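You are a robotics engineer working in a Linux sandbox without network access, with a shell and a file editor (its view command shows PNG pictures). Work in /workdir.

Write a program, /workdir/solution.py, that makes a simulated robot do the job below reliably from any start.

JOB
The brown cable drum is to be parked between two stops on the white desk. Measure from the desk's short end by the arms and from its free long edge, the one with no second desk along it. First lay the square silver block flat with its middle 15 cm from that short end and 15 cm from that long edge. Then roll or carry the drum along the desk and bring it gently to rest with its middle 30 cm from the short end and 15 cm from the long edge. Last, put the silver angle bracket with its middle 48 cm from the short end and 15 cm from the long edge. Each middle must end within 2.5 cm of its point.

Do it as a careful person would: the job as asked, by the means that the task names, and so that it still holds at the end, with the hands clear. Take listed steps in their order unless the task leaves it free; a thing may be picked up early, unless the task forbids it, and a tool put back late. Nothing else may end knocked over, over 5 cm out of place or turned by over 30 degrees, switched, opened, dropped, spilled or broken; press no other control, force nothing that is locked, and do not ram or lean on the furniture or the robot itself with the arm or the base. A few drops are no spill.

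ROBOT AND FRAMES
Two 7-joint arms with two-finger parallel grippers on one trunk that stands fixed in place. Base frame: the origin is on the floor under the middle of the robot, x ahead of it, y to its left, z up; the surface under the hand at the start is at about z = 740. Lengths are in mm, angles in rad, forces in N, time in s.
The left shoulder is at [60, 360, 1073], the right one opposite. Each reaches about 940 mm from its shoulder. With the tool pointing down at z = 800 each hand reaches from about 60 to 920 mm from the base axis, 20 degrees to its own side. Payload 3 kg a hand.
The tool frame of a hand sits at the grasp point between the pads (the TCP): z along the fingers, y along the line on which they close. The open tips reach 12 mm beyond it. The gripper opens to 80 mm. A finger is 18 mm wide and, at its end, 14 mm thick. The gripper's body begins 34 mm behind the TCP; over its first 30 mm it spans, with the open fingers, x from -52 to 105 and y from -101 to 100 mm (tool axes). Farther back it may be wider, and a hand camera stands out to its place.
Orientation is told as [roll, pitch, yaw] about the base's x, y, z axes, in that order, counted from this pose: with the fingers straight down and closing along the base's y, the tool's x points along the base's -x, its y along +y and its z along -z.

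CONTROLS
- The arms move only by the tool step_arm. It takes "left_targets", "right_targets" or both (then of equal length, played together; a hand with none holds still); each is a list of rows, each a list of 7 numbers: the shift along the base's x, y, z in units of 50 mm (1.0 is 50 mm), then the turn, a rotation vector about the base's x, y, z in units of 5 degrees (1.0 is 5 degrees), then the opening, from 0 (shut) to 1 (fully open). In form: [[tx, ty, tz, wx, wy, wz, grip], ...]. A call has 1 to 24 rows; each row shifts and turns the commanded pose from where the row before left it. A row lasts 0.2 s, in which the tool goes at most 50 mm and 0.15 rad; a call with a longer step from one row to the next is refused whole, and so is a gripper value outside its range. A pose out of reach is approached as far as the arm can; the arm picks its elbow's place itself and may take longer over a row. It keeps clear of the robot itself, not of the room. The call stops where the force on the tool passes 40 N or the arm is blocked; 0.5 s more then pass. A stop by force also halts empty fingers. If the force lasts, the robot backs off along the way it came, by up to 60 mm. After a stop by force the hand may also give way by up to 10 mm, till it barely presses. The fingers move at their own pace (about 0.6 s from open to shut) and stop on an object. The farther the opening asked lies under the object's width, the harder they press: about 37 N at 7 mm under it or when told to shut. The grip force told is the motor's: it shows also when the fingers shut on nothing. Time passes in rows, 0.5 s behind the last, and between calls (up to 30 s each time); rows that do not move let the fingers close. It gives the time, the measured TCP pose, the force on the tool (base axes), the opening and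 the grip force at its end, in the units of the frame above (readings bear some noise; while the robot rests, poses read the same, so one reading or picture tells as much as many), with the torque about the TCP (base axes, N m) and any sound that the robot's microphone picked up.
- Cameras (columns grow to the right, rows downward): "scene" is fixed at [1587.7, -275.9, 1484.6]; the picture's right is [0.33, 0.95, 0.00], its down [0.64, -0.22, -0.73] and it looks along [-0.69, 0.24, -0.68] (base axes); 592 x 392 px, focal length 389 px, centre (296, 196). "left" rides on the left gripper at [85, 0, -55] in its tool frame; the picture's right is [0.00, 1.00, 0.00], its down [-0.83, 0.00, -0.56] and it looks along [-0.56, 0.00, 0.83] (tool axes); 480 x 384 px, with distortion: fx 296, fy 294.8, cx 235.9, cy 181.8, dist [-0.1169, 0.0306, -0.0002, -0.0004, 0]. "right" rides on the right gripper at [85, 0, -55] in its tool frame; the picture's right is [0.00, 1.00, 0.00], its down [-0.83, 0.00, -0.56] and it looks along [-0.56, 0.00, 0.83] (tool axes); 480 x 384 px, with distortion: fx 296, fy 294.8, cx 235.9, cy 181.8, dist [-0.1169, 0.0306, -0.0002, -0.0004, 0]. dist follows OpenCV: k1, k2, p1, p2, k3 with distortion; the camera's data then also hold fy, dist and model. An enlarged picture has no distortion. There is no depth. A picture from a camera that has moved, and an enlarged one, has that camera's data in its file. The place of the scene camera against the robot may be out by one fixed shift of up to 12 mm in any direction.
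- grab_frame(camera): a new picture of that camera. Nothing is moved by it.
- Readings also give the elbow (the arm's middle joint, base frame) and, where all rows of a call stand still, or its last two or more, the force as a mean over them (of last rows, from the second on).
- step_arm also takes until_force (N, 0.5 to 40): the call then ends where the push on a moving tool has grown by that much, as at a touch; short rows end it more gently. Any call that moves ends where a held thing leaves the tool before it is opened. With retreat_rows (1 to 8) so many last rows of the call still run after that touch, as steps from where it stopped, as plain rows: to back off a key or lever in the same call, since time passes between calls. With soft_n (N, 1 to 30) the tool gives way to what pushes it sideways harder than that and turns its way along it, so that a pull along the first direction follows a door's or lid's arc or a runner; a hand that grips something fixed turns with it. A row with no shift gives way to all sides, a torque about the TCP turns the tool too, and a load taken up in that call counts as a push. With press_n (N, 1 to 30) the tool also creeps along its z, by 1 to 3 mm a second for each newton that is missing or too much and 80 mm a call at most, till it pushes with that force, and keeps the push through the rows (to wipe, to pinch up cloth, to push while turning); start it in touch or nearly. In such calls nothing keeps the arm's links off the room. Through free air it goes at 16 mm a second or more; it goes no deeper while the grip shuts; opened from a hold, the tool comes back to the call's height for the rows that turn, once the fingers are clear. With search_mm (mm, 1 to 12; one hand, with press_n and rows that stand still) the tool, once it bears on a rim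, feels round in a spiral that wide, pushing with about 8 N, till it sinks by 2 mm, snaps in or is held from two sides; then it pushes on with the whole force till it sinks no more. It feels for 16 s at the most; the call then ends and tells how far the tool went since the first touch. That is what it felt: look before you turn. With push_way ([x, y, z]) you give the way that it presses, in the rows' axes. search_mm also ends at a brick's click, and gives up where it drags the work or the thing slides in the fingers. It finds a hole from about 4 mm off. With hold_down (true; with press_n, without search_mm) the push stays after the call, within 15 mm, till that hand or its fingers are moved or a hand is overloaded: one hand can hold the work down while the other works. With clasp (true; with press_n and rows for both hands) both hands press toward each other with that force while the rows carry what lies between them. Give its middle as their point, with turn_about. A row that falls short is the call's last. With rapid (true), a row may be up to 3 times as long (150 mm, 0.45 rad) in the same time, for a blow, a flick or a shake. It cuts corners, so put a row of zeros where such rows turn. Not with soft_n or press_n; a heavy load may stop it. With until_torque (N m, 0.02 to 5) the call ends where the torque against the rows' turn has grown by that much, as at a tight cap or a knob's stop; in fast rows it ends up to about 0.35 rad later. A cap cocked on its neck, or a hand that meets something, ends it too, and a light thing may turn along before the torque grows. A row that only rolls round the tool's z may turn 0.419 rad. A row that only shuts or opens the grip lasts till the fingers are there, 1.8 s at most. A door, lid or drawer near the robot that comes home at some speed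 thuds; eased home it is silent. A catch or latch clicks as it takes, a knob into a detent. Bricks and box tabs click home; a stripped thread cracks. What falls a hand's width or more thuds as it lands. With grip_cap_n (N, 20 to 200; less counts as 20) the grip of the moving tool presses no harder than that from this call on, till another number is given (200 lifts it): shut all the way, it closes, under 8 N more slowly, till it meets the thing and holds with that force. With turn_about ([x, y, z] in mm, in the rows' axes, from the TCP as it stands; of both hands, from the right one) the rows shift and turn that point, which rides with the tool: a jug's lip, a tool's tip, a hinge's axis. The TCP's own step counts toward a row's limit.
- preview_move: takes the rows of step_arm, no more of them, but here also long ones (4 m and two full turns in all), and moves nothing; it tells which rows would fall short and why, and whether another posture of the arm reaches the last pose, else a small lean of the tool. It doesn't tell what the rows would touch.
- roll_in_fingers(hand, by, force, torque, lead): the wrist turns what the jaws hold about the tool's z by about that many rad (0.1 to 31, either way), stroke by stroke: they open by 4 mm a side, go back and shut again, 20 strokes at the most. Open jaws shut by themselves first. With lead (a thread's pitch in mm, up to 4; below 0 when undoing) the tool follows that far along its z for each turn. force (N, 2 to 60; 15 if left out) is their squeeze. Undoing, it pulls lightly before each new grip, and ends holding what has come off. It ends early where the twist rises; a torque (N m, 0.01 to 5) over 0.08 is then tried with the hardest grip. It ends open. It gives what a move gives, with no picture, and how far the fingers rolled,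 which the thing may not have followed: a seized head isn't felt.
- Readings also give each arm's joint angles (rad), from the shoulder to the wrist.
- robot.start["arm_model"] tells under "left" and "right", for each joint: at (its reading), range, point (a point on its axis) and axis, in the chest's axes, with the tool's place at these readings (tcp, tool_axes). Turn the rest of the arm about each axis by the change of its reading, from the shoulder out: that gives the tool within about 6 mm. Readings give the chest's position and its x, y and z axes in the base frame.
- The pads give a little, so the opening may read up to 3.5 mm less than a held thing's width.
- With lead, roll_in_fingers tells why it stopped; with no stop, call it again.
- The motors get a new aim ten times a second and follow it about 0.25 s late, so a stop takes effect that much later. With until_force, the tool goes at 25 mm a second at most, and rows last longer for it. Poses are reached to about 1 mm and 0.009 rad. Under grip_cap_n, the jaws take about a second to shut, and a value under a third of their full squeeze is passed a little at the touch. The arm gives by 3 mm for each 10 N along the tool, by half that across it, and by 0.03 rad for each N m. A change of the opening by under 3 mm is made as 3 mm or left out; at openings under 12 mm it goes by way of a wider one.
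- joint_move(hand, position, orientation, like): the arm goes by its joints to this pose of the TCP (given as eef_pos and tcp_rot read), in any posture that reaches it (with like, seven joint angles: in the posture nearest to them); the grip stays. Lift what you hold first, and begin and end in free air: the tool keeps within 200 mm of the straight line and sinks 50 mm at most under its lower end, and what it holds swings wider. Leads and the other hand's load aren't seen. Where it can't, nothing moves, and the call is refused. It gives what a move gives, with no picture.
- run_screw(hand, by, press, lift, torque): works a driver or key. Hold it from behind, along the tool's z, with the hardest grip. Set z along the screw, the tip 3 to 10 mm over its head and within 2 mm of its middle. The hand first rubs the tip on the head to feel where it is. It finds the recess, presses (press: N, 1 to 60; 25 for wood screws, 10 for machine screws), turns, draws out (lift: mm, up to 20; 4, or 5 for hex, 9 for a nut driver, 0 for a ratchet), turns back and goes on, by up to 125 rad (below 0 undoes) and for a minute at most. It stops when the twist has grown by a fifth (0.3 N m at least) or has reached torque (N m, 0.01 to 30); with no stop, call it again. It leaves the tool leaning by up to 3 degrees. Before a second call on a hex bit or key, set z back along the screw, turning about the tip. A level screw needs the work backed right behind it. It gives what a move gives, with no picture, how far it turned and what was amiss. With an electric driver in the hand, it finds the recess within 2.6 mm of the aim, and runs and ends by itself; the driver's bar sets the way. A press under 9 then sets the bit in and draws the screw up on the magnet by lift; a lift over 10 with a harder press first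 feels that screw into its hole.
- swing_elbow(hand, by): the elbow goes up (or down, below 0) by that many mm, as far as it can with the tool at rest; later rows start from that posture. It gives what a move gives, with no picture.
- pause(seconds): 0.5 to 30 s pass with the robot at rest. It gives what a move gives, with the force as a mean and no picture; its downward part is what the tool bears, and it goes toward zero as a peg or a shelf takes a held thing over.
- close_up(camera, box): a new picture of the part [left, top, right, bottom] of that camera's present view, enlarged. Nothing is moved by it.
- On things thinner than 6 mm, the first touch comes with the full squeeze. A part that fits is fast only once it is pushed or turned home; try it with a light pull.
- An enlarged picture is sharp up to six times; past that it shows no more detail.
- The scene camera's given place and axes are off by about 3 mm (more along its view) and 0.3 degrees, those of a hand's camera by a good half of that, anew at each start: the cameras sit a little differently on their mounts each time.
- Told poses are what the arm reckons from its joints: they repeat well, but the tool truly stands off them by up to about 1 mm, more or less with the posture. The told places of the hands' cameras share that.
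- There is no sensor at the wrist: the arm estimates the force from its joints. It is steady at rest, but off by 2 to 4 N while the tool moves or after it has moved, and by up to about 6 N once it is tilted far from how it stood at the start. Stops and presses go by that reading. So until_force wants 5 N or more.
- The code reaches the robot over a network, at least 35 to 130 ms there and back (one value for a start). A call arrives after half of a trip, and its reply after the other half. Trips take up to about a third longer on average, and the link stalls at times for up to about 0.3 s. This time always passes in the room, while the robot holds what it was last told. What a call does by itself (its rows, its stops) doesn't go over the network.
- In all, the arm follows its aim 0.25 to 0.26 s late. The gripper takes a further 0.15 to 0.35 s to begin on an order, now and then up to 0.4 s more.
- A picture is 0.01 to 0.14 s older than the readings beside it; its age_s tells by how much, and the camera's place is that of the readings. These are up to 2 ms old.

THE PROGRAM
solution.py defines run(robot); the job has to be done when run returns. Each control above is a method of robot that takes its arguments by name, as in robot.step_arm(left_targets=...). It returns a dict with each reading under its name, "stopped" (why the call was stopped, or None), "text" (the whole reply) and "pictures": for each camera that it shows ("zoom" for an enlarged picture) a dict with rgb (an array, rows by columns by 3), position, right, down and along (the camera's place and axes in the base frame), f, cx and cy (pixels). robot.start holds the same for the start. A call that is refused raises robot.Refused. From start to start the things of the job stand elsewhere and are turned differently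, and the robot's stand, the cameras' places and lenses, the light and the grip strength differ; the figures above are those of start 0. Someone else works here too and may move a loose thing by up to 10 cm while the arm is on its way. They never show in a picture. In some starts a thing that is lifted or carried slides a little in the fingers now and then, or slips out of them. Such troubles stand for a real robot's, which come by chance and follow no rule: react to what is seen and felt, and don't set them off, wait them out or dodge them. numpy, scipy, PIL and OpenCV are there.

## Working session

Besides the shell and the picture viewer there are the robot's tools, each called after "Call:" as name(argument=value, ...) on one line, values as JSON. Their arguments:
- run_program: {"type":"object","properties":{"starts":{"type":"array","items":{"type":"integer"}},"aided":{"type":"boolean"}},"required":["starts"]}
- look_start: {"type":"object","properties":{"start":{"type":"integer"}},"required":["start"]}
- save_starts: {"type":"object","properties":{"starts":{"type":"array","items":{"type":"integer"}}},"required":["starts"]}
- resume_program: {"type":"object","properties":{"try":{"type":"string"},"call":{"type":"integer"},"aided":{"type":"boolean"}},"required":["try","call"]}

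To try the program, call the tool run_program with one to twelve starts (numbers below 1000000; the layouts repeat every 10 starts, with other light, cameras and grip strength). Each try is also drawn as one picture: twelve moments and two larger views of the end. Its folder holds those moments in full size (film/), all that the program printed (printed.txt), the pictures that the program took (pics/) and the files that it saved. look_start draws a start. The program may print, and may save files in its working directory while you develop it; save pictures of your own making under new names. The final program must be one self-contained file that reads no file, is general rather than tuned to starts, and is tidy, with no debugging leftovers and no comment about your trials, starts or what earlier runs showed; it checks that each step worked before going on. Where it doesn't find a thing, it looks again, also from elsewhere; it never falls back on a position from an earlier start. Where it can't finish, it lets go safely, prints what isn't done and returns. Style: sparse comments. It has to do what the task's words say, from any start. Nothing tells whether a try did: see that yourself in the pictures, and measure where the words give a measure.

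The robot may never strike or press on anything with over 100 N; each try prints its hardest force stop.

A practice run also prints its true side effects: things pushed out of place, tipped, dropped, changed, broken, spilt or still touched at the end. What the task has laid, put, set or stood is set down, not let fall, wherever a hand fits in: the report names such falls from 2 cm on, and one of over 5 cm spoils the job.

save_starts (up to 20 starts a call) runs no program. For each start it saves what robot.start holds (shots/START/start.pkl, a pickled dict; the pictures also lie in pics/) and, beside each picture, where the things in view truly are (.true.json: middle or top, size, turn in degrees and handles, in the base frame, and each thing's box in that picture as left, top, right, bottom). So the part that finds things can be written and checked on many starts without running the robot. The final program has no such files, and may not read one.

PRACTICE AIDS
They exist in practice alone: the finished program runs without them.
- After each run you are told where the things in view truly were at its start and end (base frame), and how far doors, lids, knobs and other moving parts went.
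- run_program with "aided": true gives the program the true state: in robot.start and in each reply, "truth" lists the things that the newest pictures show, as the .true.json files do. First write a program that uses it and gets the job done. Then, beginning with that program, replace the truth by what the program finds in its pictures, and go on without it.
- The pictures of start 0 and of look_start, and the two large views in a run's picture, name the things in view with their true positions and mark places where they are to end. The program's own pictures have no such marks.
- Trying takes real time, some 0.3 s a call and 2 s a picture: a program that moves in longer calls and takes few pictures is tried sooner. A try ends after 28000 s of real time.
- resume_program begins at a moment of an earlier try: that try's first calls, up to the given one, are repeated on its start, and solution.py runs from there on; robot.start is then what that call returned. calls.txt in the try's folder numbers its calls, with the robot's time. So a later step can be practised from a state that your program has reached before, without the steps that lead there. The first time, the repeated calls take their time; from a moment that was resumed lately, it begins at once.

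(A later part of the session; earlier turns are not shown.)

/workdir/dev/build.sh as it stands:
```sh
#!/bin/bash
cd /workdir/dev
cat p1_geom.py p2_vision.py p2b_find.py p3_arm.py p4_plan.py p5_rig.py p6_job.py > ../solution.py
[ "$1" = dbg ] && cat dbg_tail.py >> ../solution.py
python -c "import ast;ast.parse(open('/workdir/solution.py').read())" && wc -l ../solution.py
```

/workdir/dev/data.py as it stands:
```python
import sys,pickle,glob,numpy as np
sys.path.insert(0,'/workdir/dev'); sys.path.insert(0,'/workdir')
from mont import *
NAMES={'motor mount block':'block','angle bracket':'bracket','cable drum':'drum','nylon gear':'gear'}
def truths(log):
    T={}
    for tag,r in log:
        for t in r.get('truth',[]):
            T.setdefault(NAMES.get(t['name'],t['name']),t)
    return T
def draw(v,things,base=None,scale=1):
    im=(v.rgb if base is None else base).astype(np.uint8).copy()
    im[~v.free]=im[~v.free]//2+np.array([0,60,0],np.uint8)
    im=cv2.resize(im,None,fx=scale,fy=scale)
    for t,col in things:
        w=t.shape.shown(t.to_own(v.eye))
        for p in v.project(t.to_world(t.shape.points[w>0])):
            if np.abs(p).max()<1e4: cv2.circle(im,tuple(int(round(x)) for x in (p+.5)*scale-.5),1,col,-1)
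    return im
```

```bash
cd /workdir/dev && cat p2_vision.py p2b_find.py
```

```text
# ---------------------------------------------------------------- pictures

class Camera:
    def __init__(self, picture):
        self.eye = np.array(picture["position"], float)
        self.axes = np.array([picture["right"], picture["down"], picture["along"]], float)
        self.focal = np.array([picture["f"], picture.get("fy", picture["f"])], float)
        self.centre = np.array([picture["cx"], picture["cy"]], float)
        self.k1, self.k2 = picture.get("dist", (0, 0))[:2]
        self.size = np.array(np.shape(picture["rgb"])[1::-1])

    def _stretch(self, xy):
        r2 = np.minimum(dot(xy, xy), 2.0)[..., None]
        return 1 + self.k1 * r2 + self.k2 * r2 ** 2

    def pixels(self, local):
        xy = local[..., :2] / np.maximum(local[..., 2:], 1.0)
        return xy * self._stretch(xy) * self.focal + self.centre

    def project(self, points):
        return self.pixels((points - self.eye) @ self.axes.T)

    def on_plane(self, pixels, z=DESK_Z):
        xy = seen = (pixels - self.centre) / self.focal
        for _ in range(8):
            xy = seen / self._stretch(xy)
        ray = xy @ self.axes[:2] + self.axes[2]
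        return self.eye + ray * (z - self.eye[2]) / np.minimum(ray[..., 2:], -1e-3)

    def px_per_mm(self, point):
        return self.focal[0] / max((point - self.eye) @ self.axes[2], 30.0)

    def outline(self, points, grow=0):
        """Mask of the pixels that the hull of these points covers."""
        mask = np.zeros(self.size[::-1], np.uint8)
        points = points[(points - self.eye) @ self.axes[2] > 10]
        if len(points) > 2:
            hull = cv2.convexHull(np.clip(self.project(points), -2e4, 2e4).astype(np.int32))
            cv2.fillConvexPoly(mask, hull, 1)
            cv2.polylines(mask, [hull], True, 1, 1 + 2 * int(grow))
        return mask > 0

    def uncovered(self, covers):
        free = np.zeros(self.size[::-1], bool)
        free[2:-2, 2:-2] = True
        for points in covers:
            free &= ~self.outline(points, grow=4)
        return free

    def share_shown(self, points, covers):
        free = sample(self.uncovered(covers).astype(np.float32), self.project(points))
        return np.mean(free * ((points - self.eye) @ self.axes[2] > 30))


def sample(image, pixels):
    flat = pixels.reshape(-1, pixels.shape[-2], 2).astype(np.float32)
    values = [cv2.remap(image, flat[i:i + 30000], None, cv2.INTER_LINEAR) for i in range(0, len(flat), 30000)]
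    return np.concatenate(values).reshape(pixels.shape[:-1] + image.shape[2:])


def blur(image, sigma):
    return cv2.GaussianBlur(image, (0, 0), sigma)


def gradient(image, sigma):
    smooth = blur(image, sigma)
    return np.dstack([cv2.Sobel(smooth, cv2.CV_32F, 1, 0), cv2.Sobel(smooth, cv2.CV_32F, 0, 1)]) / 8


def thin_edges(image):
    """Crispness of the edges along their crests, and the direction towards the higher side."""
    slope = gradient(image, 1.0)
    size, way = norm(slope), unit(slope)
    here = np.dstack(np.meshgrid(np.arange(size.shape[1]), np.arange(size.shape[0])))
    crest = (size >= sample(size, here + way)) & (size > sample(size, here - way))
    return crest * np.maximum(size - norm(gradient(image, 4.0)), 0), way


class View(Camera):
    """A picture, with what is in the way (`covers`, clouds of points) masked out."""

    def __init__(self, picture, covers):
        super().__init__(picture)
        self.rgb = np.asarray(picture["rgb"], np.float32)
        self.free = self.uncovered(covers)
        self.grey = np.log(self.rgb.mean(2) + 20)
        smooth = blur(self.rgb, 1.0)
        self.tint = (smooth[..., 0] - smooth[..., 2]) / (smooth.sum(2) + 40)
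        self._fields = {}

    def edges_on_plane(self, least, z=DESK_Z, mask=True):
        """Edge pixels laid on a level plane: places, normals to the bright side, lengths, crispness."""
        crisp, way = thin_edges(self.grey)
        keep = (crisp > least) & self.free & mask
        pixels, way = np.argwhere(keep)[:, ::-1].astype(float), way[keep]
        place = self.on_plane(pixels, z)[:, :2]
        run = self.on_plane(pixels + way[:, ::-1] * (1, -1), z)[:, :2] - place
        normal = unit(run[:, ::-1] * (1, -1))
        normal *= np.sign(dot(normal, self.on_plane(pixels + way, z)[:, :2] - place))[:, None]
        return place, normal, norm(run), crisp[keep]

    def edge_field(self, channel, sigma):
        """Edges as doubled-angle vectors, spread by sigma; a clean line peaks at 1."""
        if channel not in self._fields:
            if channel == "brown":
                image, floor = self.rgb[..., 0] - self.rgb[..., 2], 2.5
            else:
                image, floor = self.grey, 0.008
            crisp, way = thin_edges(image)
            floor = max(floor, 2.5 * np.median(crisp[crisp > 0]))
            weight = self.free * crisp ** 2 / (crisp ** 2 + floor ** 2)
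            self._fields[channel] = (weight[..., None] * doubled(way)).astype(np.float32)
        return blur(self._fields[channel], sigma) * np.float32(sigma * np.sqrt(2 * np.pi))


def doubled(way):
    x, y = way[..., 0], way[..., 1]
    return np.stack([x * x - y * y, 2 * x * y], -1)


# ---------------------------------------------------------------- fitting shapes to edges

def edge_scores(view, shape, places, yaws, slack):
    """Share of the shape's edges found within `slack` mm, for each yaw and place."""
    feet = np.c_[places, np.full(len(places), DESK_Z)]
    middle = feet.mean(0)
    field = view.edge_field(shape.channel, max(0.8, slack * view.px_per_mm(middle + shape.height / 2 * UP)))
    field = np.dstack([field, view.free.astype(np.float32)])
    scores = []
    for yaw in yaws:
        weight = shape.shown(turned(view.eye - middle, -yaw))
        points, tangents = (turned(v[weight > 0], yaw) for v in (shape.points, shape.tangents))
        run = view.project(middle + points + tangents) - view.project(middle + points)
        weight = weight[weight > 0] * norm(run)
        found = sample(field, view.project(feet[:, None] + points))
        match = np.clip(-dot(found[..., :2], doubled(unit(run))), 0, 1) * found[..., 2]
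        scores.append(match @ weight / np.maximum(found[..., 2] @ weight, 0.6 * weight.sum() + 1e-6))
    return np.array(scores)


def fit_shape(views, shape, xy, reach, yaw=None):
    """The best place for the shape within `reach` of xy, from coarse to fine."""
    def search(around, offsets, yaws, slack, keep):
        places = around + grid(offsets, offsets)
        scores = np.mean([edge_scores(view, shape, places, yaws, slack) for view in views], 0)
        cube = scores.reshape(len(yaws), len(offsets), len(offsets))
        peaks = np.flatnonzero(cube == ndimage.maximum_filter(cube, 3, mode=("wrap", "nearest", "nearest")))
        best = peaks[np.argsort(-scores.flat[peaks])[:keep]]
        return [Thing(shape, *places[i % len(places)], yaws[i // len(places)], scores.flat[i]) for i in best]

    step, turn = shape.search_step, np.radians(7.5)
    yaws = np.arange(0, shape.period - 1e-6, turn) if yaw is None else yaw + turn * np.arange(-2, 3)
    fits = []
    for fit in search(np.asarray(xy), np.arange(-reach, reach + step / 2, step), yaws, 0.7 * step, 4):
        for scale in (0.4, 0.15):
            steps = np.arange(-3, 4) * scale
            fit, = search(fit.xy, steps * step, fit.yaw + steps * turn, (0.2 + 0.5 * scale) * step, 1)
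        fits.append(fit)
    return max(fits, key=lambda fit: fit.score)


# ---------------------------------------------------------------- finding the desk and what is on it

@dataclass(frozen=True)
class Desk:
    corner: np.ndarray
    axes: np.ndarray  # rows: away from the short end, away from the free long edge
    width: float

    def point(self, measures):
        return self.corner + np.asarray(measures, float) @ self.axes

    def measures(self, xy):
        return (xy - self.corner) @ self.axes.T

    def holds(self, xy, margin):
        at = self.measures(xy)
        return (at.min(-1) > margin) & (at[..., 1] < self.width - margin)

    @property
    def yaw(self):
        return np.arctan2(*self.axes[0, ::-1])


def desk_rims(views):
    """Places and inward normals of the edges between white and dark, laid on the desk's plane."""
    places, normals, eyes = [], [], []
    for view in views:
        light, dark = (f(blur(view.grey, 0.8), np.ones((9, 9))) for f in (cv2.dilate, cv2.erode))
        white = np.percentile(view.grey[view.free], 97)
        coloured = cv2.dilate(np.abs(view.tint - np.median(view.tint)), np.ones((9, 9))) > 0.13
        place, normal, length, _ = view.edges_on_plane(
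            0.025, mask=(light - dark > 0.45) & (light > white - 0.6) & ~coloured)
        near = (length < 12) & (norm(place) < 1900)
        places.append(place[near])
        normals.append(normal[near])
        eyes.append(np.tile(view.eye[:2], (near.sum(), 1)))
    return np.vstack(places), np.vstack(normals), np.vstack(eyes)


def covered_length(positions):
    return 10.0 * len(np.unique(positions // 10))


def rim_lines(places, normals):
    """Straight rims in the four directions of the furniture: (inward normal, offset, its points)."""
    def counts(yaw):
        near = places[normals @ heading(yaw) > 0.97]
        return np.histogram(near @ heading(yaw), 800, (-2000, 2000))[0].astype(float)

    quarters = np.arange(4) * np.pi / 2
    yaw = max(np.radians(np.arange(0, 90, 0.5)), key=lambda a: sum(np.sum(counts(a + q) ** 2) for q in quarters))
    lines = []
    for quarter in quarters:
        normal, count = heading(yaw + quarter), ndimage.gaussian_filter1d(counts(yaw + quarter), 1.0)
        for peak in np.flatnonzero((count == ndimage.maximum_filter1d(count, 9)) & (count > 5)):
            offset = 5.0 * peak - 1997.5
            on = (normals @ normal > 0.95) & (np.abs(places @ normal - offset) < 11)
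            lines.append((normal, offset, places[on]))
    return lines


def drop_beyond(views, corner, along, inward):
    """How much darker it is beyond an edge than inside it (about 0 at a second desk); nan if unseen."""
    drops = []
    for view in views:
        levels = []
        for side in (1, -1):
            at = corner + grid(np.arange(40, 450, 15), side * np.arange(50, 150, 10)) @ np.array([along, inward])
            pixels = view.project(np.c_[at, np.full(len(at), DESK_Z)])
            seen = sample(view.free.astype(np.float32), pixels) > 0.99
            if seen.sum() > 20:
                levels.append(np.median(sample(view.grey, pixels)[seen]))
        if len(levels) == 2:
            drops.append(levels[0] - levels[1])
    return np.median(drops) if drops else np.nan


def find_desk(views, scene):
    """The corner with floor beyond both edges; its long edge is the one that faces the far rim."""
    places, normals, _ = desk_rims(views)
    lines = rim_lines(places, normals)
    best, best_score = None, 150.0
    for (long_n, long_d, long_at), (end_n, end_d, end_at) in itertools.permutations(lines, 2):
        if abs(long_n @ end_n) > 0.1:
            continue
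        corner = long_n * long_d + end_n * end_d
        runs = (long_at - corner) @ end_n, (end_at - corner) @ long_n
        near = min(covered_length(run[(run > 0) & (run < 450)]) for run in runs)
        if (near < 150 or not drop_beyond(views + [scene], corner, end_n, long_n) > 0.25
                or drop_beyond(views + [scene], corner, long_n, end_n) < 0.25):
            continue
        facing = [(covered_length((at - corner) @ end_n), -offset - long_d) for normal, offset, at in lines
                  if normal @ long_n < -0.9 and 500 < -offset - long_d < 1000]
        far_length, width = max(facing, default=(0, 800))
        score = near * (1 + (covered_length(runs[0][runs[0] > 0]) + far_length) / 1000) - 0.1 * norm(corner)
        if score > best_score:
            best, best_score = Desk(corner, np.array([end_n, long_n]), width), score
    return best


def refine_desk(desk, views):
    """Refit both edges from the pictures taken above the desk, which cannot show its sides."""
    places, normals, eyes = desk_rims(views)
    for band in (20, 5):
        at, rows, offsets = desk.measures(places), [], []
        for edge in (0, 1):
            run = at[:, 1 - edge]
            on = ((normals @ desk.axes[edge] > 0.95) & (np.abs(at[:, edge]) < band) & (run > 10) & (run < 650)
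                  & (desk.measures(eyes)[:, edge] > 0))
            if covered_length(run[on]) < 150:
                return None
            rows.append(np.c_[np.tile(np.eye(2)[edge], (on.sum(), 1)), run[on] * (2 * edge - 1)])
            offsets.append(at[on, edge])
        *shift, turn = np.linalg.lstsq(np.vstack(rows), np.concatenate(offsets), rcond=None)[0]
        spin = np.array([[np.cos(turn), np.sin(turn)], [-np.sin(turn), np.cos(turn)]])
        desk = Desk(desk.point(shift), spin @ desk.axes, desk.width)
    return desk


def find_drum(view, desk):
    """Fit the drum to the largest brown patch over the desk."""
    brown = (view.tint - np.clip(np.median(view.tint), -0.04, 0.04) > 0.14) & view.free
    labels, count = ndimage.label(ndimage.binary_closing(ndimage.binary_opening(brown), iterations=6))
    pixels = np.argwhere(brown & (labels > 0))[:, ::-1].astype(float)
    over = view.on_plane(pixels, DESK_Z + DRUM.radius)
    over = over[desk.holds(over[:, :2], -100) & (norm(over[:, :2]) < 1250)]
    if len(over) < 150:
        return None
    return fit_shape([view], DRUM, np.median(over[:, :2], 0), 105)


def find_spots(view, desk, covers=()):
    """Places on the desk where crisp edges of several directions gather, with their strength."""
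    mask = cv2.erode((np.abs(view.tint - np.median(view.tint)) < 0.2).astype(np.uint8), np.ones((7, 7))) > 0
    for thing in covers:
        mask &= ~view.outline(thing.skin(), grow=3 + 8 * view.px_per_mm(thing.middle))
    place, normal, length, crisp = view.edges_on_plane(0.008, DESK_Z + 10, mask)
    on = desk.holds(place, 12) & (norm(place) < 1150) & (length < 8)
    weight = (length * np.minimum(crisp / 0.03, 1))[on]
    at, cell = desk.measures(place[on]), 5.0
    total, *sides = (ndimage.gaussian_filter(np.histogram2d(*at.T, 280, [(0, 280 * cell)] * 2, weights=w)[0], 3.5)
                     for w in (weight, *(weight * doubled(normal[on]).T)))
    strength = (total - np.hypot(*sides)) * 2 * np.pi * 3.5 ** 2
    peaks = np.argwhere((strength == ndimage.maximum_filter(strength, 13)) & (strength > 8))
    return [(desk.point((peak + 0.5) * cell), strength[tuple(peak)]) for peak in peaks]
```

```bash
cd /workdir/dev && cat p3_arm.py p4_plan.py dbg_tail.py exp_rel.py common.py; ls ../runs
```

```text
# ---------------------------------------------------------------- the arms

CRUISE_Z = DESK_Z + 260  # an empty hand passes over the drum at this height
PARK = np.array([400, 480, DESK_Z + 410, 0, 0, 0])  # of the left hand; the right one mirrors it
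HAND_BOXES = [  # tool frame: palm, side housing, camera, flange
    [(-32, -102, -102), (32, 102, -34)],
    [(-52, -35, -100), (-32, 35, -34)],
    [(32, -25, -105), (105, 25, -34)],
    [(-44, -92, -165), (44, 92, -100)],
]
HAND_SKIN = np.vstack([box_skin(box, 26) for box in HAND_BOXES])


def finger_boxes(opening):
    half = opening / 2
    parts = [((-9, half, -10), (9, half + 14, 12)), ((-11, half + 4, -34), (11, half + 27, -10))]
    return [np.sort(np.array(part) * (1, side, 1), 0) for side in (1, -1) for part in parts]


def finger_skin(opening):
    return np.vstack([box_skin(box, 14) for box in finger_boxes(opening)])


class Arm:
    """Reach and outline of one arm, taken with its elbow up."""

    STRETCH_MARGIN = 9.0

    def __init__(self, hand, start):
        model = start["arm_model"][hand]
        points, axes = np.array(model["point"]), np.array(model["axis"])
        self.hand, self.side = hand, 1 if hand == "left" else -1
        self.shoulder = start["chest position"] + points[0] @ np.array(start["chest axes"])
        self.upper, self.fore = norm(points[3] - points[0]), norm(points[5] - points[3])
        self.fore_kink = np.arccos(abs(dot(axes[4], unit(points[5] - points[3]))))
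        back = (points[5] - model["tcp"]) @ np.transpose(model["tool_axes"])
        self.wrist_offset, self.wrist_height = np.hypot(*back[:2]), abs(back[2])
        self.ranges = np.array(model["range"])

    def posture(self, poses):
        """Elbow, wrist and hub (where the wrist meets the tool's axis), stretch left, joints in range."""
        axes = tool_axes(poses)
        tool_z = axes[..., 2]
        hub = poses[..., :3] - self.wrist_height * tool_z
        forearm = unit(hub - self.shoulder)
        for _ in range(4):
            back = unit(dot(forearm, tool_z)[..., None] * tool_z - forearm)
            wrist = hub + self.wrist_offset * back
            span, line = norm(wrist - self.shoulder), unit(wrist - self.shoulder)
            above = unit(UP - line[..., 2:] * line)
            along = np.minimum((span ** 2 + self.upper ** 2 - self.fore ** 2) / (2 * span), self.upper)
            rise = np.sqrt(np.maximum(self.upper ** 2 - along ** 2, 0))
            elbow = self.shoulder + along[..., None] * line + rise[..., None] * above
            dip = (np.arctan2(rise, span - along) + self.fore_kink)[..., None]
            forearm = np.cos(dip) * line - np.sin(dip) * above
        bend = np.arccos(np.clip(dot(forearm, tool_z), -1, 1))
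        twist = np.arctan2(dot(np.cross(axes[..., 0], back), tool_z), dot(axes[..., 0], back))
        twist = self.side * (poses[..., 5] + wrap(twist - poses[..., 5]))
        within = ((bend > 0.15) & (bend < self.ranges[5, 1] - 0.4) & (span > 300)
                  & (twist > self.ranges[6, 0] + 0.25) & (twist < self.ranges[6, 1] - 0.25))
        return elbow, wrist, hub, self.upper + self.fore - self.STRETCH_MARGIN - span, within

    def room(self, poses):
        """How far the arm could still stretch; negative where the pose is not to be had."""
        *_, room, within = self.posture(poses)
        apart = norm(poses[..., :2] - PARK[:2] * (1, -self.side)) > 300
        return np.where(within & apart, room, -1.0)

    def drawn_in(self, poses):
        """The poses, moved towards the shoulder as far as it takes to reach them."""
        poses = poses.copy()
        short = np.maximum(4 - self.posture(poses)[3], 0)
        poses[..., :2] += 1.2 * short[..., None] * unit(self.shoulder[:2] - poses[..., :2])
        return poses

    def above(self, poses):
        return self.drawn_in(np.maximum(poses, [-np.inf, -np.inf, CRUISE_Z] + [-np.inf] * 3))

    def links(self, poses):
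        """Balls (middles, radii) that hold the wrist and the forearm."""
        elbow, wrist, hub, *_ = self.posture(poses)
        across = unit(np.cross(wrist - hub, tool_axes(poses)[..., 2]))
        middles = [hub, wrist, wrist + 45 * across, wrist - 45 * across]
        middles += [wrist + share * (elbow - wrist) for share in (0.15, 0.3, 0.5, 0.75, 1.0)]
        return np.stack(middles, -2), np.array([62, 62, 58, 58, 75, 75, 75, 75, 85.0])

    def clearance(self, poses, opening, obstacles, load=()):
        """Least distance (up to 40 mm) of arm, hand and load from the obstacles, and of the hand from the desk."""
        points = from_tool(poses, np.vstack([HAND_SKIN, finger_skin(opening), np.reshape(load, (-1, 3))]))
        middles, radii = self.links(poses)
        least = np.minimum(points[:, :len(HAND_SKIN), 2].min(1) - DESK_Z + 5, 40)
        for thing in obstacles:
            near = ((np.abs(points[..., :2] - thing.xy).max(-1) < thing.shape.radius + 45)
                    & (points[..., 2] < DESK_Z + thing.shape.height + 40))
            np.minimum.at(least, np.nonzero(near)[0], thing.distance(points[near]))
            least = np.minimum(least, (thing.distance(middles) - radii).min(1))
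        return least


# ---------------------------------------------------------------- planning

APPROACH = 55.0  # straight run-in along the fingers
LIFT = 25.0  # a load travels this high, so that it comes to no harm if it slips
LEAST_GAP, ROUTE_GAP = 9.0, 25.0


@dataclass(frozen=True)
class Grip:
    pose: np.ndarray  # in the thing's own frame
    opening: float
    widths: tuple  # range of the opening with the thing in the fingers
    cost: float

    def on(self, foot, yaws):
        poses = np.tile(self.pose, (len(yaws), 1))
        poses[:, :3] = turned(self.pose[:3], yaws) + foot
        poses[:, 5] += yaws
        return poses


def block_grips():
    for turn, pitch in np.radians(grid(range(0, 360, 15), range(-30, 41, 10))):
        skew = abs(wrap(turn, np.pi / 2))
        height = 12 * np.cos(pitch) + 9 * abs(np.sin(pitch)) + 2.5
        pose = np.r_[6 * np.sin(pitch) * heading(turn), height, 0, pitch, turn]
        if skew < 0.1:
            yield Grip(pose, 66, (35, 44), 2.5 * abs(pitch))
        else:
            yield Grip(pose, 78, (35, 59), 2.5 * abs(pitch) + 2.5 + skew)


def bracket_grips():
    """The upright leg, taken by its edges or by its faces."""
    for quarter, pitch in grid(range(4), np.radians(range(-30, 41, 10))):
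        pose = np.array([-23.5, 0, 27, 0, pitch, quarter * np.pi / 2])
        if quarter % 2:
            yield Grip(pose, 36, (1.2, 7), 2.5 * abs(pitch))
        else:
            yield Grip(pose, 56, (25, 33), 2.5 * abs(pitch) + 0.8)


def drum_grips():
    """Across both flanges near the top; a small roll gains reach."""
    for turn, pitch, roll in np.radians(grid((0, 180), range(-40, 41, 10), range(-12, 13, 4))):
        lean = np.clip(pitch, -0.35, 0.35)
        out = (DRUM.radius - 27) / np.cos(lean)
        place = np.r_[out * np.sin(pitch - lean) * heading(turn), DRUM.radius + out * np.cos(pitch - lean)]
        yield Grip(np.r_[place, roll, pitch, turn], 80, (59, 70), 3.0 * abs(pitch) + 14 * abs(roll))


GRIPS = {shape: sorted(grips(), key=lambda grip: grip.cost)
         for shape, grips in ((BLOCK, block_grips), (BRACKET, bracket_grips), (DRUM, drum_grips))}


@dataclass(frozen=True)
class Transfer:
    arm: Arm
    grip: Grip
    source: Thing
    target: Thing
    pick: np.ndarray
    place: np.ndarray
    cost: float
    route: tuple = ()


def access_costs(arm, poses, opening, obstacles):
    """Cost of coming down to each pose and leaving it again; inf where the hand does not fit or reach."""
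    ready = backed_off(poses, APPROACH)
    stages = np.concatenate([between(poses, ready, 3), between(ready, arm.above(ready), 6)[1:], [raised(poses, LIFT)]])
    room = arm.room(stages).min(0)
    costs = np.full(len(poses), np.inf)
    if (room > 0).any():
        gap = arm.clearance(stages[:, room > 0].reshape(-1, 6), opening, obstacles).reshape(len(stages), -1).min(0)
        costs[room > 0] = np.where(gap > LEAST_GAP, (40 - gap) ** 2 / 400, np.inf)
    return costs + np.maximum(25 - room, 0) / 30


def find_route(arm, start, end, opening, obstacles, load, desk, hops):
    """Waypoints that take a load from start to end over the desk, at most `hops` higher than these."""
    ends = np.array([start, end])
    at = desk.measures(ends[:, :2])
    lines = [np.r_[np.arange(min(pair) - 210, max(pair) + 211, 70), pair] for pair in at.T]
    u, v, hop, share = grid(*lines, hops, (0, 0.5, 1)).T
    nodes = np.tile(end, (len(u), 1))
    nodes[:, :2], nodes[:, 2], nodes[:, 5] = desk.point(np.c_[u, v]), end[2] + hop, end[5] + share * (start - end)[5]
    nodes = nodes[desk.holds(nodes[:, :2], min(70, at.min() - 1)) & (arm.room(nodes) > 0)]
    nodes = np.vstack([ends, nodes[arm.clearance(nodes, opening, obstacles, load) > LEAST_GAP]])
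    end_gaps = arm.clearance(ends, opening, obstacles, load)
    if end_gaps.min() < 3:
        return None

    def passable(a, b):
        poses = between(a, b, int(travel(a, b) / 15) + 2)
        needed = np.minimum(ROUTE_GAP, (end_gaps - 3 + 0.05 * norm(poses[:, None, :2] - ends[:, :2])).min(1))
        return arm.room(poses).min() > -2 and (arm.clearance(poses, opening, obstacles, load) > needed).all()

    ahead, toll = travel(nodes, end), 30 + 4 * np.maximum(nodes[:, 2] - end[2], 0)
    toll[1] = 0
    queue, reached = [(0.0, 0.0, (0,))], set()
    for _ in range(500):
        while queue and queue[0][2][-1] in reached:
            heapq.heappop(queue)
        if not queue:
            break
        _, spent, path = heapq.heappop(queue)
        if len(path) > 1 and not passable(*nodes[list(path[-2:])]):
            continue
        if path[-1] == 1:
            return tuple(nodes[list(path)])
        reached.add(path[-1])
        costs = spent + travel(nodes[path[-1]], nodes) + toll
        for node in set(range(len(nodes))) - reached:
            heapq.heappush(queue, (costs[node] + 1.5 * ahead[node], costs[node], path + (node,)))
    return None


def transfers(arms, thing, xy, obstacles, desk):
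    """Ways to take the thing and stand it at xy, cheapest first."""
    shape, found = thing.shape, []
    turns = np.arange(-3 * np.pi, 3 * np.pi, np.pi if shape is DRUM else np.pi / 12)
    targets = [Thing(shape, *xy, desk.yaw + turn) for turn in turns]
    fits = np.array([all(other.distance(target.skin()).min() > LEAST_GAP for other in obstacles) for target in targets])
    turns, targets = turns[fits], list(itertools.compress(targets, fits))
    for grip, arm in itertools.product(GRIPS[shape] if targets else [], arms):
        if len(found) >= 8 and grip.cost > found[0].cost:
            break
        picks = grip.on(thing.foot, wrap(thing.yaw) + 2 * np.pi * np.arange(-2, 2))
        pick_costs = access_costs(arm, picks, grip.opening, obstacles)
        if np.isinf(pick_costs).all():
            continue
        pick = picks[pick_costs.argmin()]
        places = grip.on(targets[0].foot, desk.yaw + turns)
        costs = (grip.cost + pick_costs.min() + access_costs(arm, places, grip.opening, obstacles)
                 + 0.1 * abs(pick[5]) + 0.2 * np.abs(places[:, 5] - pick[5]) + 0.5 * np.abs(wrap(turns, np.pi / 2)))
        best = costs.argmin()
        if np.isfinite(costs[best]):
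            found.append(Transfer(arm, grip, thing, targets[best], pick, places[best], costs[best]))
            found.sort(key=lambda transfer: transfer.cost)
    return found


def plan_transfer(arms, thing, xy, obstacles, desk):
    """The best transfer with a route, going round things rather than over them."""
    for hops, transfer in itertools.product(((0,), (0, 55)), transfers(arms, thing, xy, obstacles, desk)[:5]):
        load = to_tool(transfer.place, transfer.target.skin())
        route = find_route(transfer.arm, raised(transfer.pick, LIFT), raised(transfer.place, LIFT),
                           transfer.grip.widths[1], obstacles, load, desk, hops)
        if route:
            return replace(transfer, route=route)
    return None




_run = run


def run(robot):
    import pickle, time, traceback
    log, notes = [], []

    class Spy:
        Refused, start = robot.Refused, robot.start

        def __getattr__(self, name):
            def call(**kw):
                res = getattr(robot, name)(**kw)
                log.append((name, kw, res))
                if name == 'step_arm':
                    hs = [h for h in HANDS if h + '_targets' in kw]
                    notes.append(f"[{len(log)}] t={res['clock']:.1f} " + ' | '.join(
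                        f"{h} n={len(kw[h+'_targets'])} {np.round(res[h+'_eef_pos']).astype(int).tolist()} {np.degrees(res[h+'_tcp_rot']).round().astype(int).tolist()} F={np.round(res[h+'_wrist_force'],1).tolist()} w={res[h+'_gripper_width']} g={res[h+'_grasp_force']} q={np.round(res[h+'_joint angles'],1).tolist()}" for h in hs)
                        + f" {kw.get('until_force','')} stop={res['stopped']}")
                else:
                    notes.append(f"[{len(log)}] {name} {kw}")
                return res
            return call

    g = globals()
    _fit = fit_shape
    names = {BLOCK: 'motor mount block', DRUM: 'cable drum', BRACKET: 'angle bracket'}

    def fit(views, shape, xy, reach, yaw=None):
        r = _fit(views, shape, xy, reach, yaw)
        err = ''
        for _, _, res in log[::-1]:
            t = [t for t in res.get('truth') or [] if t['name'] == names.get(shape)]
            if t and res['pictures']:
                err = f" err={np.round(r.xy - t[0]['centre'][:2], 1).tolist()} dyaw={np.degrees(wrap(r.yaw - np.radians(t[0]['yaw'] + 90 * (shape is BRACKET)), shape.period)):.1f} z={t[0]['centre'][2]} tilt={t[0].get('tilt')}"
                break
        notes.append(f"    fit {names.get(shape)} n={len(views)} reach={reach} at {np.round(xy).tolist()} -> {r.xy.round(1).tolist()} yaw={np.degrees(r.yaw):.0f} score={r.score:.2f}{err}")
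        return r
    g['fit_shape'] = fit
    _co = Job.carry_out

    def co(self, name, plan):
        notes.append(f"  PLAN {name} {plan.arm.hand} open={plan.grip.opening} pick={plan.pick[:3].round().tolist()} {np.degrees(plan.pick[3:]).round().tolist()} place={plan.place[:3].round().tolist()} {np.degrees(plan.place[3:]).round().tolist()} via={[r[:3].round().tolist() for r in plan.route[1:-1]]} cost={plan.cost:.1f} clutter={[c.xy.round().tolist() for c in self.clutter]} corner={self.desk.corner.round(1).tolist()} yaw={np.degrees(self.desk.yaw):.1f}")
        return _co(self, name, plan)
    Job.carry_out = co
    import builtins
    g['print'] = lambda *a: (notes.append('>>> ' + ' '.join(map(str, a))), builtins.print(*a))
    try:
        _run(Spy())
    except Exception:
        notes.append(traceback.format_exc())
        raise
    finally:
        open('notes.txt', 'w').write('\n'.join(notes) + '\n')
        pickle.dump([('start', {}, robot.start)] + log, open('log.pkl', 'wb'))


def run(robot):
    import pickle
    rig = Rig(robot); hand = 'right'; arm = rig.arms[hand]; out = []; log = []
    def tr(r=None):
        return [t for t in (r or rig.reading)['truth'] if t['name'] == 'cable drum'][0]
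    def s(r=None):
        t = tr(r); return f"{np.subtract(t['centre'], [*home, 838]) @ np.r_[heading(yaw), 0]:.0f},{t['centre'][2] - 838:.0f},{t['tilt']}"
    rig.reading = robot.pause(seconds=0.5)
    t = tr(); home = np.array(t['centre'][:2]); yaw = np.radians(t['yaw'])
    rig.send(arm, np.r_[home, 1000, 0, 0, yaw])
    if abs(yaw) < 0.1:
        rig.cruise({'left': np.r_[home + (0, 420), 1100, 0, 0, -1.57]})
    else:
        rig.cruise({'left': np.r_[home + (-280, 380), 1120, 0, 0, -1.0]})
    rng = np.random.default_rng(int(rig.pose('left')[0]))
    for k in range(12):
        t = tr(); yaw = np.radians(t['yaw'])
        pick = np.r_[t['centre'][:2], 909, 0, 0, yaw]
        rig.move({hand: [raised(pick, 55)]}); rig.move({hand: [pick]}, GENTLE); rig.grip(hand, 0)
        rig.follow({hand: [raised(pick, 25)]}, GENTLE)
        a = rng.uniform(-0.15, 0.15)
        place = np.r_[home + 71 * np.sin(a) * heading(yaw), 838 + 71 * np.cos(a), 0, a, yaw]
        rig.follow({hand: [raised(place, 25)]}, GENTLE)
        rig.follow({hand: [raised(place, -12)]}, CREEP, until_force=6)
        line = f"{k} a={np.degrees(a):.0f} {s()} ->"
        rig.openings[hand] = 80
        rig.reading = robot.step_arm(right_targets=[[0, 0, 0.005, 0, 0, 0, 1]]); line += f" t={rig.reading['clock']} " + s()
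        for _ in range(16):
            r = robot.preview_move(right_targets=[[0, 0, 0, 0, 0, 0, 1]]); line += ' | ' + s(r)
        rig.reading = robot.pause(seconds=0.5); line += f" t={rig.reading['clock']} " + s()
        out.append(line)
        rig.move({hand: [backed_off(rig.pose(hand), 80)]})
        c = np.array(tr()['centre'])
        for cam in ('scene', 'left'):
            v = rig.look(cam, (), c, 125); v._fields = {}
            log.append((cam, {k: getattr(v, k) for k in ('eye', 'axes', 'focal', 'centre', 'k1', 'k2', 'size', 'free')}, v.rgb.astype(np.uint8), tr()))
        open('notes.txt', 'w').write('\n'.join(out) + '\n')
        pickle.dump(log, open('spin.pkl', 'wb'))
from data import *
import time
exec(''.join(open(f'/workdir/dev/{f}.py').read() for f in ('p1_geom','p2_vision','p2b_find','p3_arm')))
st=pickle.load(open('/workdir/shots/0/start.pkl','rb'))
A={h:Arm(h,st) for h in HANDS}
def mk(r,last,c):
    pic=r['pictures'][c]; parts=[]
    for h in HANDS:
        p=np.r_[last[h+'_eef_pos'],last[h+'_tcp_rot']]
        if h==c: parts+=[from_tool(p,box_corners(b)) for b in finger_boxes(80)]
        else:
            parts.append(from_tool(p,HAND_SKIN*1.1)); cs,rs=A[h].links(p)
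            parts+=[a+b*box_corners([(-1,)*3,(1,)*3]) for a,b in zip(cs,rs)]
    return View(pic,parts)
002_start9
003_start2
004_start6
005_start0
006_start20
006_start21
006_start22
006_start23
006_start24
006_start25
006_start26
006_start27
006_start28
006_start29
007_start30
008_start31
008_start32
008_start33
008_start34
008_start35
008_start36
008_start37
008_start38
008_start39
009_start37
009_start39
009_start40
009_start41
009_start42
009_start43
009_start44
009_start45
009_start46
009_start47
009_start48
009_start49
010_start41
010_start42
011_start42
011_start44
011_start47
```

```bash
cd /workdir/dev && ./build.sh && for r in 011_start42 011_start44 011_start47; do echo $r; cat ../runs/$r/notes.txt | cut -c1-260; done; cat ../runs/009_start37/printed.txt; cat ../runs/009_start49/printed.txt
```

```text
1221 ../solution.py
011_start42
0 a=-8 -1,2,8 -> t=22.5 26,2,7 | 29,2,9 | 31,2,10 | 33,2,11 | 36,2,13 | 38,2,14 | 39,2,14 | 41,2,15 | 42,2,16 | 43,2,17 | 44,2,17 | 44,2,17 | 45,2,18 | 45,2,18 | 45,2,18 | 45,2,18 | 45,2,18 t=24.5 45,2,18
1 a=-5 -1,2,14 -> t=37.4 30,2,31 | 32,2,33 | 34,2,34 | 36,2,35 | 38,2,36 | 40,2,37 | 42,2,38 | 43,2,39 | 44,2,40 | 45,2,40 | 46,2,41 | 46,2,41 | 47,2,41 | 47,2,41 | 47,2,41 | 47,2,41 | 47,2,41 t=39.4 47,2,41
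2 a=-2 -1,2,39 -> t=52.3 10,2,45 | 10,2,45 | 10,2,45 | 10,2,45 | 10,2,45 | 10,2,45 | 10,2,45 | 10,2,45 | 10,2,45 | 10,2,45 | 10,2,45 | 10,2,45 | 10,2,45 | 10,2,45 | 10,2,45 | 10,2,45 | 10,2,45 t=54.3 10,2,45
3 a=6 -1,2,51 -> t=68.4 -21,2,40 | -22,2,39 | -22,2,39 | -22,2,39 | -22,2,39 | -22,2,39 | -22,2,39 | -22,2,39 | -22,2,39 | -22,2,39 | -22,2,39 | -22,2,39 | -22,2,39 | -22,2,39 | -22,2,39 | -22,2,39 | -22,2,39 t=70.4 -22,2,39
4 a=7 0,0,46 -> t=83.4 -10,2,41 | -10,2,41 | -10,2,41 | -10,2,41 | -10,2,41 | -10,2,41 | -10,2,41 | -10,2,41 | -10,2,41 | -10,2,41 | -10,2,41 | -10,2,41 | -10,2,41 | -10,2,41 | -10,2,41 | -10,2,41 | -10,2,41 t=85.4 -10,2,41
5 a=-7 1,2,33 -> t=98.1 -5,2,30 | -6,2,29 | -6,2,29 | -7,2,29 | -7,2,29 | -7,2,29 | -7,2,29 | -7,2,29 | -7,2,29 | -7,2,29 | -7,2,29 | -7,2,29 | -7,2,29 | -7,2,29 | -7,2,29 | -7,2,29 | -7,2,29 t=100.1 -7,2,29
6 a=5 0,2,34 -> t=112.3 -3,2,32 | -4,2,31 | -5,2,30 | -7,2,30 | -7,2,29 | -8,2,29 | -8,2,29 | -9,2,29 | -9,2,29 | -9,2,29 | -9,2,29 | -9,2,29 | -9,2,29 | -9,2,29 | -9,2,29 | -9,2,29 | -9,2,29 t=114.3 -9,2,29
7 a=2 1,2,30 -> t=126.5 -4,2,26 | -4,2,26 | -4,2,26 | -4,2,26 | -4,2,26 | -4,2,26 | -4,2,26 | -4,2,26 | -4,2,26 | -4,2,26 | -4,2,26 | -4,2,26 | -4,2,26 | -4,2,26 | -4,2,26 | -4,2,26 | -4,2,26 t=128.5 -4,2,26
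8 a=1 1,2,27 -> t=140.7 -13,2,20 | -13,2,20 | -13,2,20 | -13,2,20 | -13,2,20 | -13,2,20 | -13,2,20 | -13,2,20 | -13,2,20 | -13,2,20 | -13,2,20 | -13,2,20 | -13,2,20 | -13,2,20 | -13,2,20 | -13,2,20 | -13,2,20 t=142.7 -13,2,20
9 a=-4 1,2,16 -> t=155.1 34,2,35 | 36,2,36 | 37,2,37 | 39,2,38 | 40,2,39 | 41,2,39 | 43,2,40 | 43,2,40 | 44,2,41 | 44,2,41 | 44,2,41 | 44,2,41 | 44,2,41 | 44,2,41 | 44,2,41 | 44,2,41 | 44,2,41 t=157.1 44,2,41
10 a=2 0,1,44 -> t=169.9 7,2,48 | 7,2,48 | 7,2,48 | 7,2,48 | 7,2,48 | 7,2,48 | 7,2,48 | 7,2,48 | 7,2,48 | 7,2,48 | 7,2,48 | 7,2,48 | 7,2,48 | 7,2,48 | 7,2,48 | 7,2,48 | 7,2,48 t=171.9 7,2,48
11 a=-2 -1,0,46 -> t=185.8 -21,2,35 | -21,2,35 | -21,2,35 | -21,2,35 | -21,2,35 | -21,2,35 | -21,2,35 | -21,2,35 | -21,2,35 | -21,2,35 | -21,2,35 | -21,2,35 | -21,2,35 | -21,2,35 | -21,2,35 | -21,2,35 | -21,2,35 t=187.8 -21,2,35
011_start44
0 a=1 0,1,1 -> t=22.9 -2,0,0 | -2,0,0 | -2,0,0 | -2,0,0 | -2,0,0 | -2,0,0 | -2,0,0 | -2,0,0 | -2,0,0 | -2,0,0 | -2,0,0 | -2,0,0 | -2,0,0 | -2,0,0 | -2,0,0 | -2,0,0 | -2,0,0 t=26.2 -2,0,0
1 a=1 0,0,1 -> t=39.2 -1,0,0 | -1,0,0 | -1,0,0 | -1,0,0 | -1,0,0 | -1,0,0 | -1,0,0 | -1,0,0 | -1,0,0 | -1,0,0 | -1,0,0 | -1,0,0 | -1,0,0 | -1,0,0 | -1,0,0 | -1,0,0 | -1,0,0 t=42.3 -1,0,0
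2 a=-8 -1,2,8 -> t=55.6 27,2,8 | 33,2,12 | 37,2,14 | 40,2,16 | 42,2,17 | 44,2,18 | 44,2,18 | 44,2,18 | 44,2,18 | 44,2,18 | 44,2,18 | 44,2,18 | 44,2,18 | 44,2,18 | 44,2,18 | 44,2,18 | 44,2,18 t=58.9 44,2,18
3 a=-5 -1,2,13 -> t=72.8 23,2,27 | 31,2,31 | 36,2,34 | 42,2,37 | 46,2,40 | 49,2,41 | 50,2,42 | 50,2,42 | 50,2,42 | 50,2,42 | 50,2,42 | 50,2,42 | 50,2,42 | 50,2,42 | 50,2,42 | 50,2,42 | 50,2,42 t=76.1 50,2,42
4 a=-7 0,2,36 -> t=91.6 6,2,39 | 6,2,39 | 6,2,39 | 6,2,39 | 6,2,39 | 6,2,39 | 6,2,39 | 6,2,39 | 6,2,39 | 6,2,39 | 6,2,39 | 6,2,39 | 6,2,39 | 6,2,39 | 6,2,39 | 6,2,39 | 6,2,39 t=95.1 6,2,39
5 a=8 -1,1,47 -> t=108.8 -38,2,26 | -43,2,23 | -49,2,20 | -53,2,17 | -56,2,16 | -58,2,15 | -59,2,14 | -59,2,14 | -59,2,14 | -59,2,14 | -59,2,14 | -59,2,14 | -59,2,14 | -59,2,14 | -59,2,14 | -59,2,14 | -59,2,14 t=112.2 -59,2,14
6 a=-4 -1,2,10 -> t=126.0 -20,2,0 | -26,2,4 | -33,2,8 | -39,2,11 | -43,2,14 | -47,2,16 | -51,2,18 | -51,2,18 | -51,2,18 | -51,2,18 | -51,2,18 | -51,2,18 | -51,2,18 | -51,2,18 | -51,2,18 | -51,2,18 | -51,2,18 t=129.5 -51,2,18
7 a=6 -1,2,12 -> t=142.5 -19,2,23 | -26,2,27 | -33,2,30 | -38,2,33 | -42,2,36 | -46,2,38 | -49,2,40 | -51,2,41 | -51,2,41 | -51,2,41 | -51,2,41 | -51,2,41 | -51,2,41 | -51,2,41 | -51,2,41 | -51,2,41 | -51,2,41 t=145.7 -51,2,41
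8 a=-6 0,1,47 -> t=160.8 24,2,33 | 27,2,31 | 29,2,30 | 31,2,29 | 31,2,29 | 31,2,29 | 31,2,29 | 31,2,29 | 31,2,29 | 31,2,29 | 31,2,29 | 31,2,29 | 31,2,29 | 31,2,29 | 31,2,29 | 31,2,29 | 31,2,29 t=164.1 31,2,29
9 a=-5 4,2,34 -> t=176.2 4,2,34 | 4,2,34 | 4,2,34 | 4,2,34 | 4,2,34 | 4,2,34 | 4,2,34 | 4,2,34 | 4,2,34 | 4,2,34 | 4,2,34 | 4,2,34 | 4,2,34 | 4,2,34 | 4,2,34 | 4,2,34 | 4,2,34 t=179.4 4,2,34
10 a=5 1,2,29 -> t=192.5 8,2,25 | 8,2,25 | 8,2,25 | 8,2,25 | 8,2,25 | 8,2,25 | 8,2,25 | 8,2,25 | 8,2,25 | 8,2,25 | 8,2,25 | 8,2,25 | 8,2,25 | 8,2,25 | 8,2,25 | 8,2,25 | 8,2,25 t=195.7 8,2,25
11 a=7 1,1,18 -> t=210.5 -31,2,36 | -34,2,38 | -37,2,40 | -39,2,41 | -40,2,41 | -40,2,41 | -40,2,41 | -40,2,41 | -40,2,41 | -40,2,41 | -40,2,41 | -40,2,41 | -40,2,41 | -40,2,41 | -40,2,41 | -40,2,41 | -40,2,41 t=214.0 -40,2,41
011_start47
0 a=8 0,2,7 -> t=23.8 -27,2,9 | -31,2,11 | -35,2,13 | -39,2,15 | -42,2,17 | -44,2,18 | -46,2,19 | -47,2,20 | -47,2,20 | -47,2,20 | -47,2,20 | -47,2,20 | -47,2,20 | -47,2,20 | -47,2,20 | -47,2,20 | -47,2,20 t=26.4 -47,2,20
1 a=-0 1,1,20 -> t=42.9 -28,2,37 | -31,2,39 | -34,2,40 | -37,2,42 | -38,2,43 | -40,2,44 | -40,2,44 | -40,2,44 | -40,2,44 | -40,2,44 | -40,2,44 | -40,2,44 | -40,2,44 | -40,2,44 | -40,2,44 | -40,2,44 | -40,2,44 t=45.6 -40,2,44
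2 a=-5 0,2,49 -> t=60.2 26,2,34 | 29,2,32 | 32,2,31 | 33,2,30 | 34,2,29 | 35,2,29 | 35,2,29 | 35,2,29 | 35,2,29 | 35,2,29 | 35,2,29 | 35,2,29 | 35,2,29 | 35,2,29 | 35,2,29 | 35,2,29 | 35,2,29 t=63.1 35,2,29
3 a=-7 -1,2,36 -> t=77.7 -6,2,39 | -6,2,39 | -6,2,39 | -6,2,39 | -6,2,39 | -6,2,39 | -6,2,39 | -6,2,39 | -6,2,39 | -6,2,39 | -6,2,39 | -6,2,39 | -6,2,39 | -6,2,39 | -6,2,39 | -6,2,39 | -6,2,39 t=80.4 -6,2,39
4 a=-2 0,1,42 -> t=93.0 -19,2,53 | -20,2,54 | -21,2,54 | -22,2,54 | -22,2,54 | -22,2,54 | -22,2,54 | -22,2,54 | -22,2,54 | -22,2,54 | -22,2,54 | -22,2,54 | -22,2,54 | -22,2,54 | -22,2,54 | -22,2,54 | -22,2,54 t=95.8 -22,2,54
5 a=8 2,1,47 -> t=109.3 23,2,34 | 23,2,34 | 22,2,35 | 22,2,35 | 21,2,36 | 19,2,37 | 17,2,38 | 16,2,38 | 15,2,39 | 15,2,39 | 15,2,39 | 15,2,39 | 15,2,39 | 15,2,39 | 15,2,39 | 15,2,39 | 15,2,39 t=112.0 15,2,39
6 a=4 -0,2,35 -> t=125.1 -7,2,39 | -7,2,39 | -7,2,39 | -7,2,39 | -7,2,39 | -7,2,39 | -7,2,39 | -7,2,39 | -7,2,39 | -7,2,39 | -7,2,39 | -7,2,39 | -7,2,39 | -7,2,39 | -7,2,39 | -7,2,39 | -7,2,39 t=127.8 -7,2,39
7 a=1 0,2,38 -> t=140.4 -9,2,43 | -9,2,43 | -9,2,43 | -9,2,43 | -9,2,43 | -9,2,43 | -9,2,43 | -9,2,43 | -9,2,43 | -9,2,43 | -9,2,43 | -9,2,43 | -9,2,43 | -9,2,43 | -9,2,43 | -9,2,43 | -9,2,43 t=143.1 -9,2,43
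8 a=8 0,2,34 -> t=156.3 -1,2,35 | -1,2,35 | -1,2,35 | -1,2,35 | -1,2,35 | -1,2,35 | -1,2,35 | -1,2,35 | -1,2,35 | -1,2,35 | -1,2,35 | -1,2,35 | -1,2,35 | -1,2,35 | -1,2,35 | -1,2,35 | -1,2,35 t=159.0 -1,2,35
9 a=-1 0,2,36 -> t=171.8 -6,2,39 | -6,2,39 | -6,2,39 | -6,2,39 | -6,2,39 | -6,2,39 | -6,2,39 | -6,2,39 | -6,2,39 | -6,2,39 | -6,2,39 | -6,2,39 | -6,2,39 | -6,2,39 | -6,2,39 | -6,2,39 | -6,2,39 t=174.5 -6,2,39
10 a=1 0,2,38 -> t=187.1 -7,2,42 | -7,2,42 | -7,2,42 | -7,2,42 | -7,2,42 | -7,2,42 | -7,2,42 | -7,2,42 | -7,2,42 | -7,2,42 | -7,2,42 | -7,2,42 | -7,2,42 | -7,2,42 | -7,2,42 | -7,2,42 | -7,2,42 t=189.8 -7,2,42
11 a=-8 -1,2,50 -> t=204.6 23,2,36 | 25,2,35 | 27,2,34 | 28,2,34 | 28,2,34 | 28,2,34 | 28,2,34 | 28,2,34 | 28,2,34 | 28,2,34 | 28,2,34 | 28,2,34 | 28,2,34 | 28,2,34 | 28,2,34 | 28,2,34 | 28,2,34 t=207.3 28,2,34
The block stands 2 mm from its point.
Looking again: the drum has slid down in the fingers.
The drum stands 32 mm from its point.
The drum stands 35 mm from its point.
The drum stands 16 mm from its point.
The drum stands 12 mm from its point.
The bracket stands 2 mm from its point.
Done.
Looking again: a move was stopped (stopped in row 3 (left hand): the held thing left the tool; the commanded pose is now the measured one).
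Looking again: a move was stopped (stopped in row 16 (left hand): the held thing left the tool; the commanded pose is now the measured one).
Looking again: the drum has slid down in the fingers.
The drum stands 1 mm from its point.
The bracket stands 2 mm from its point.
Done.
```

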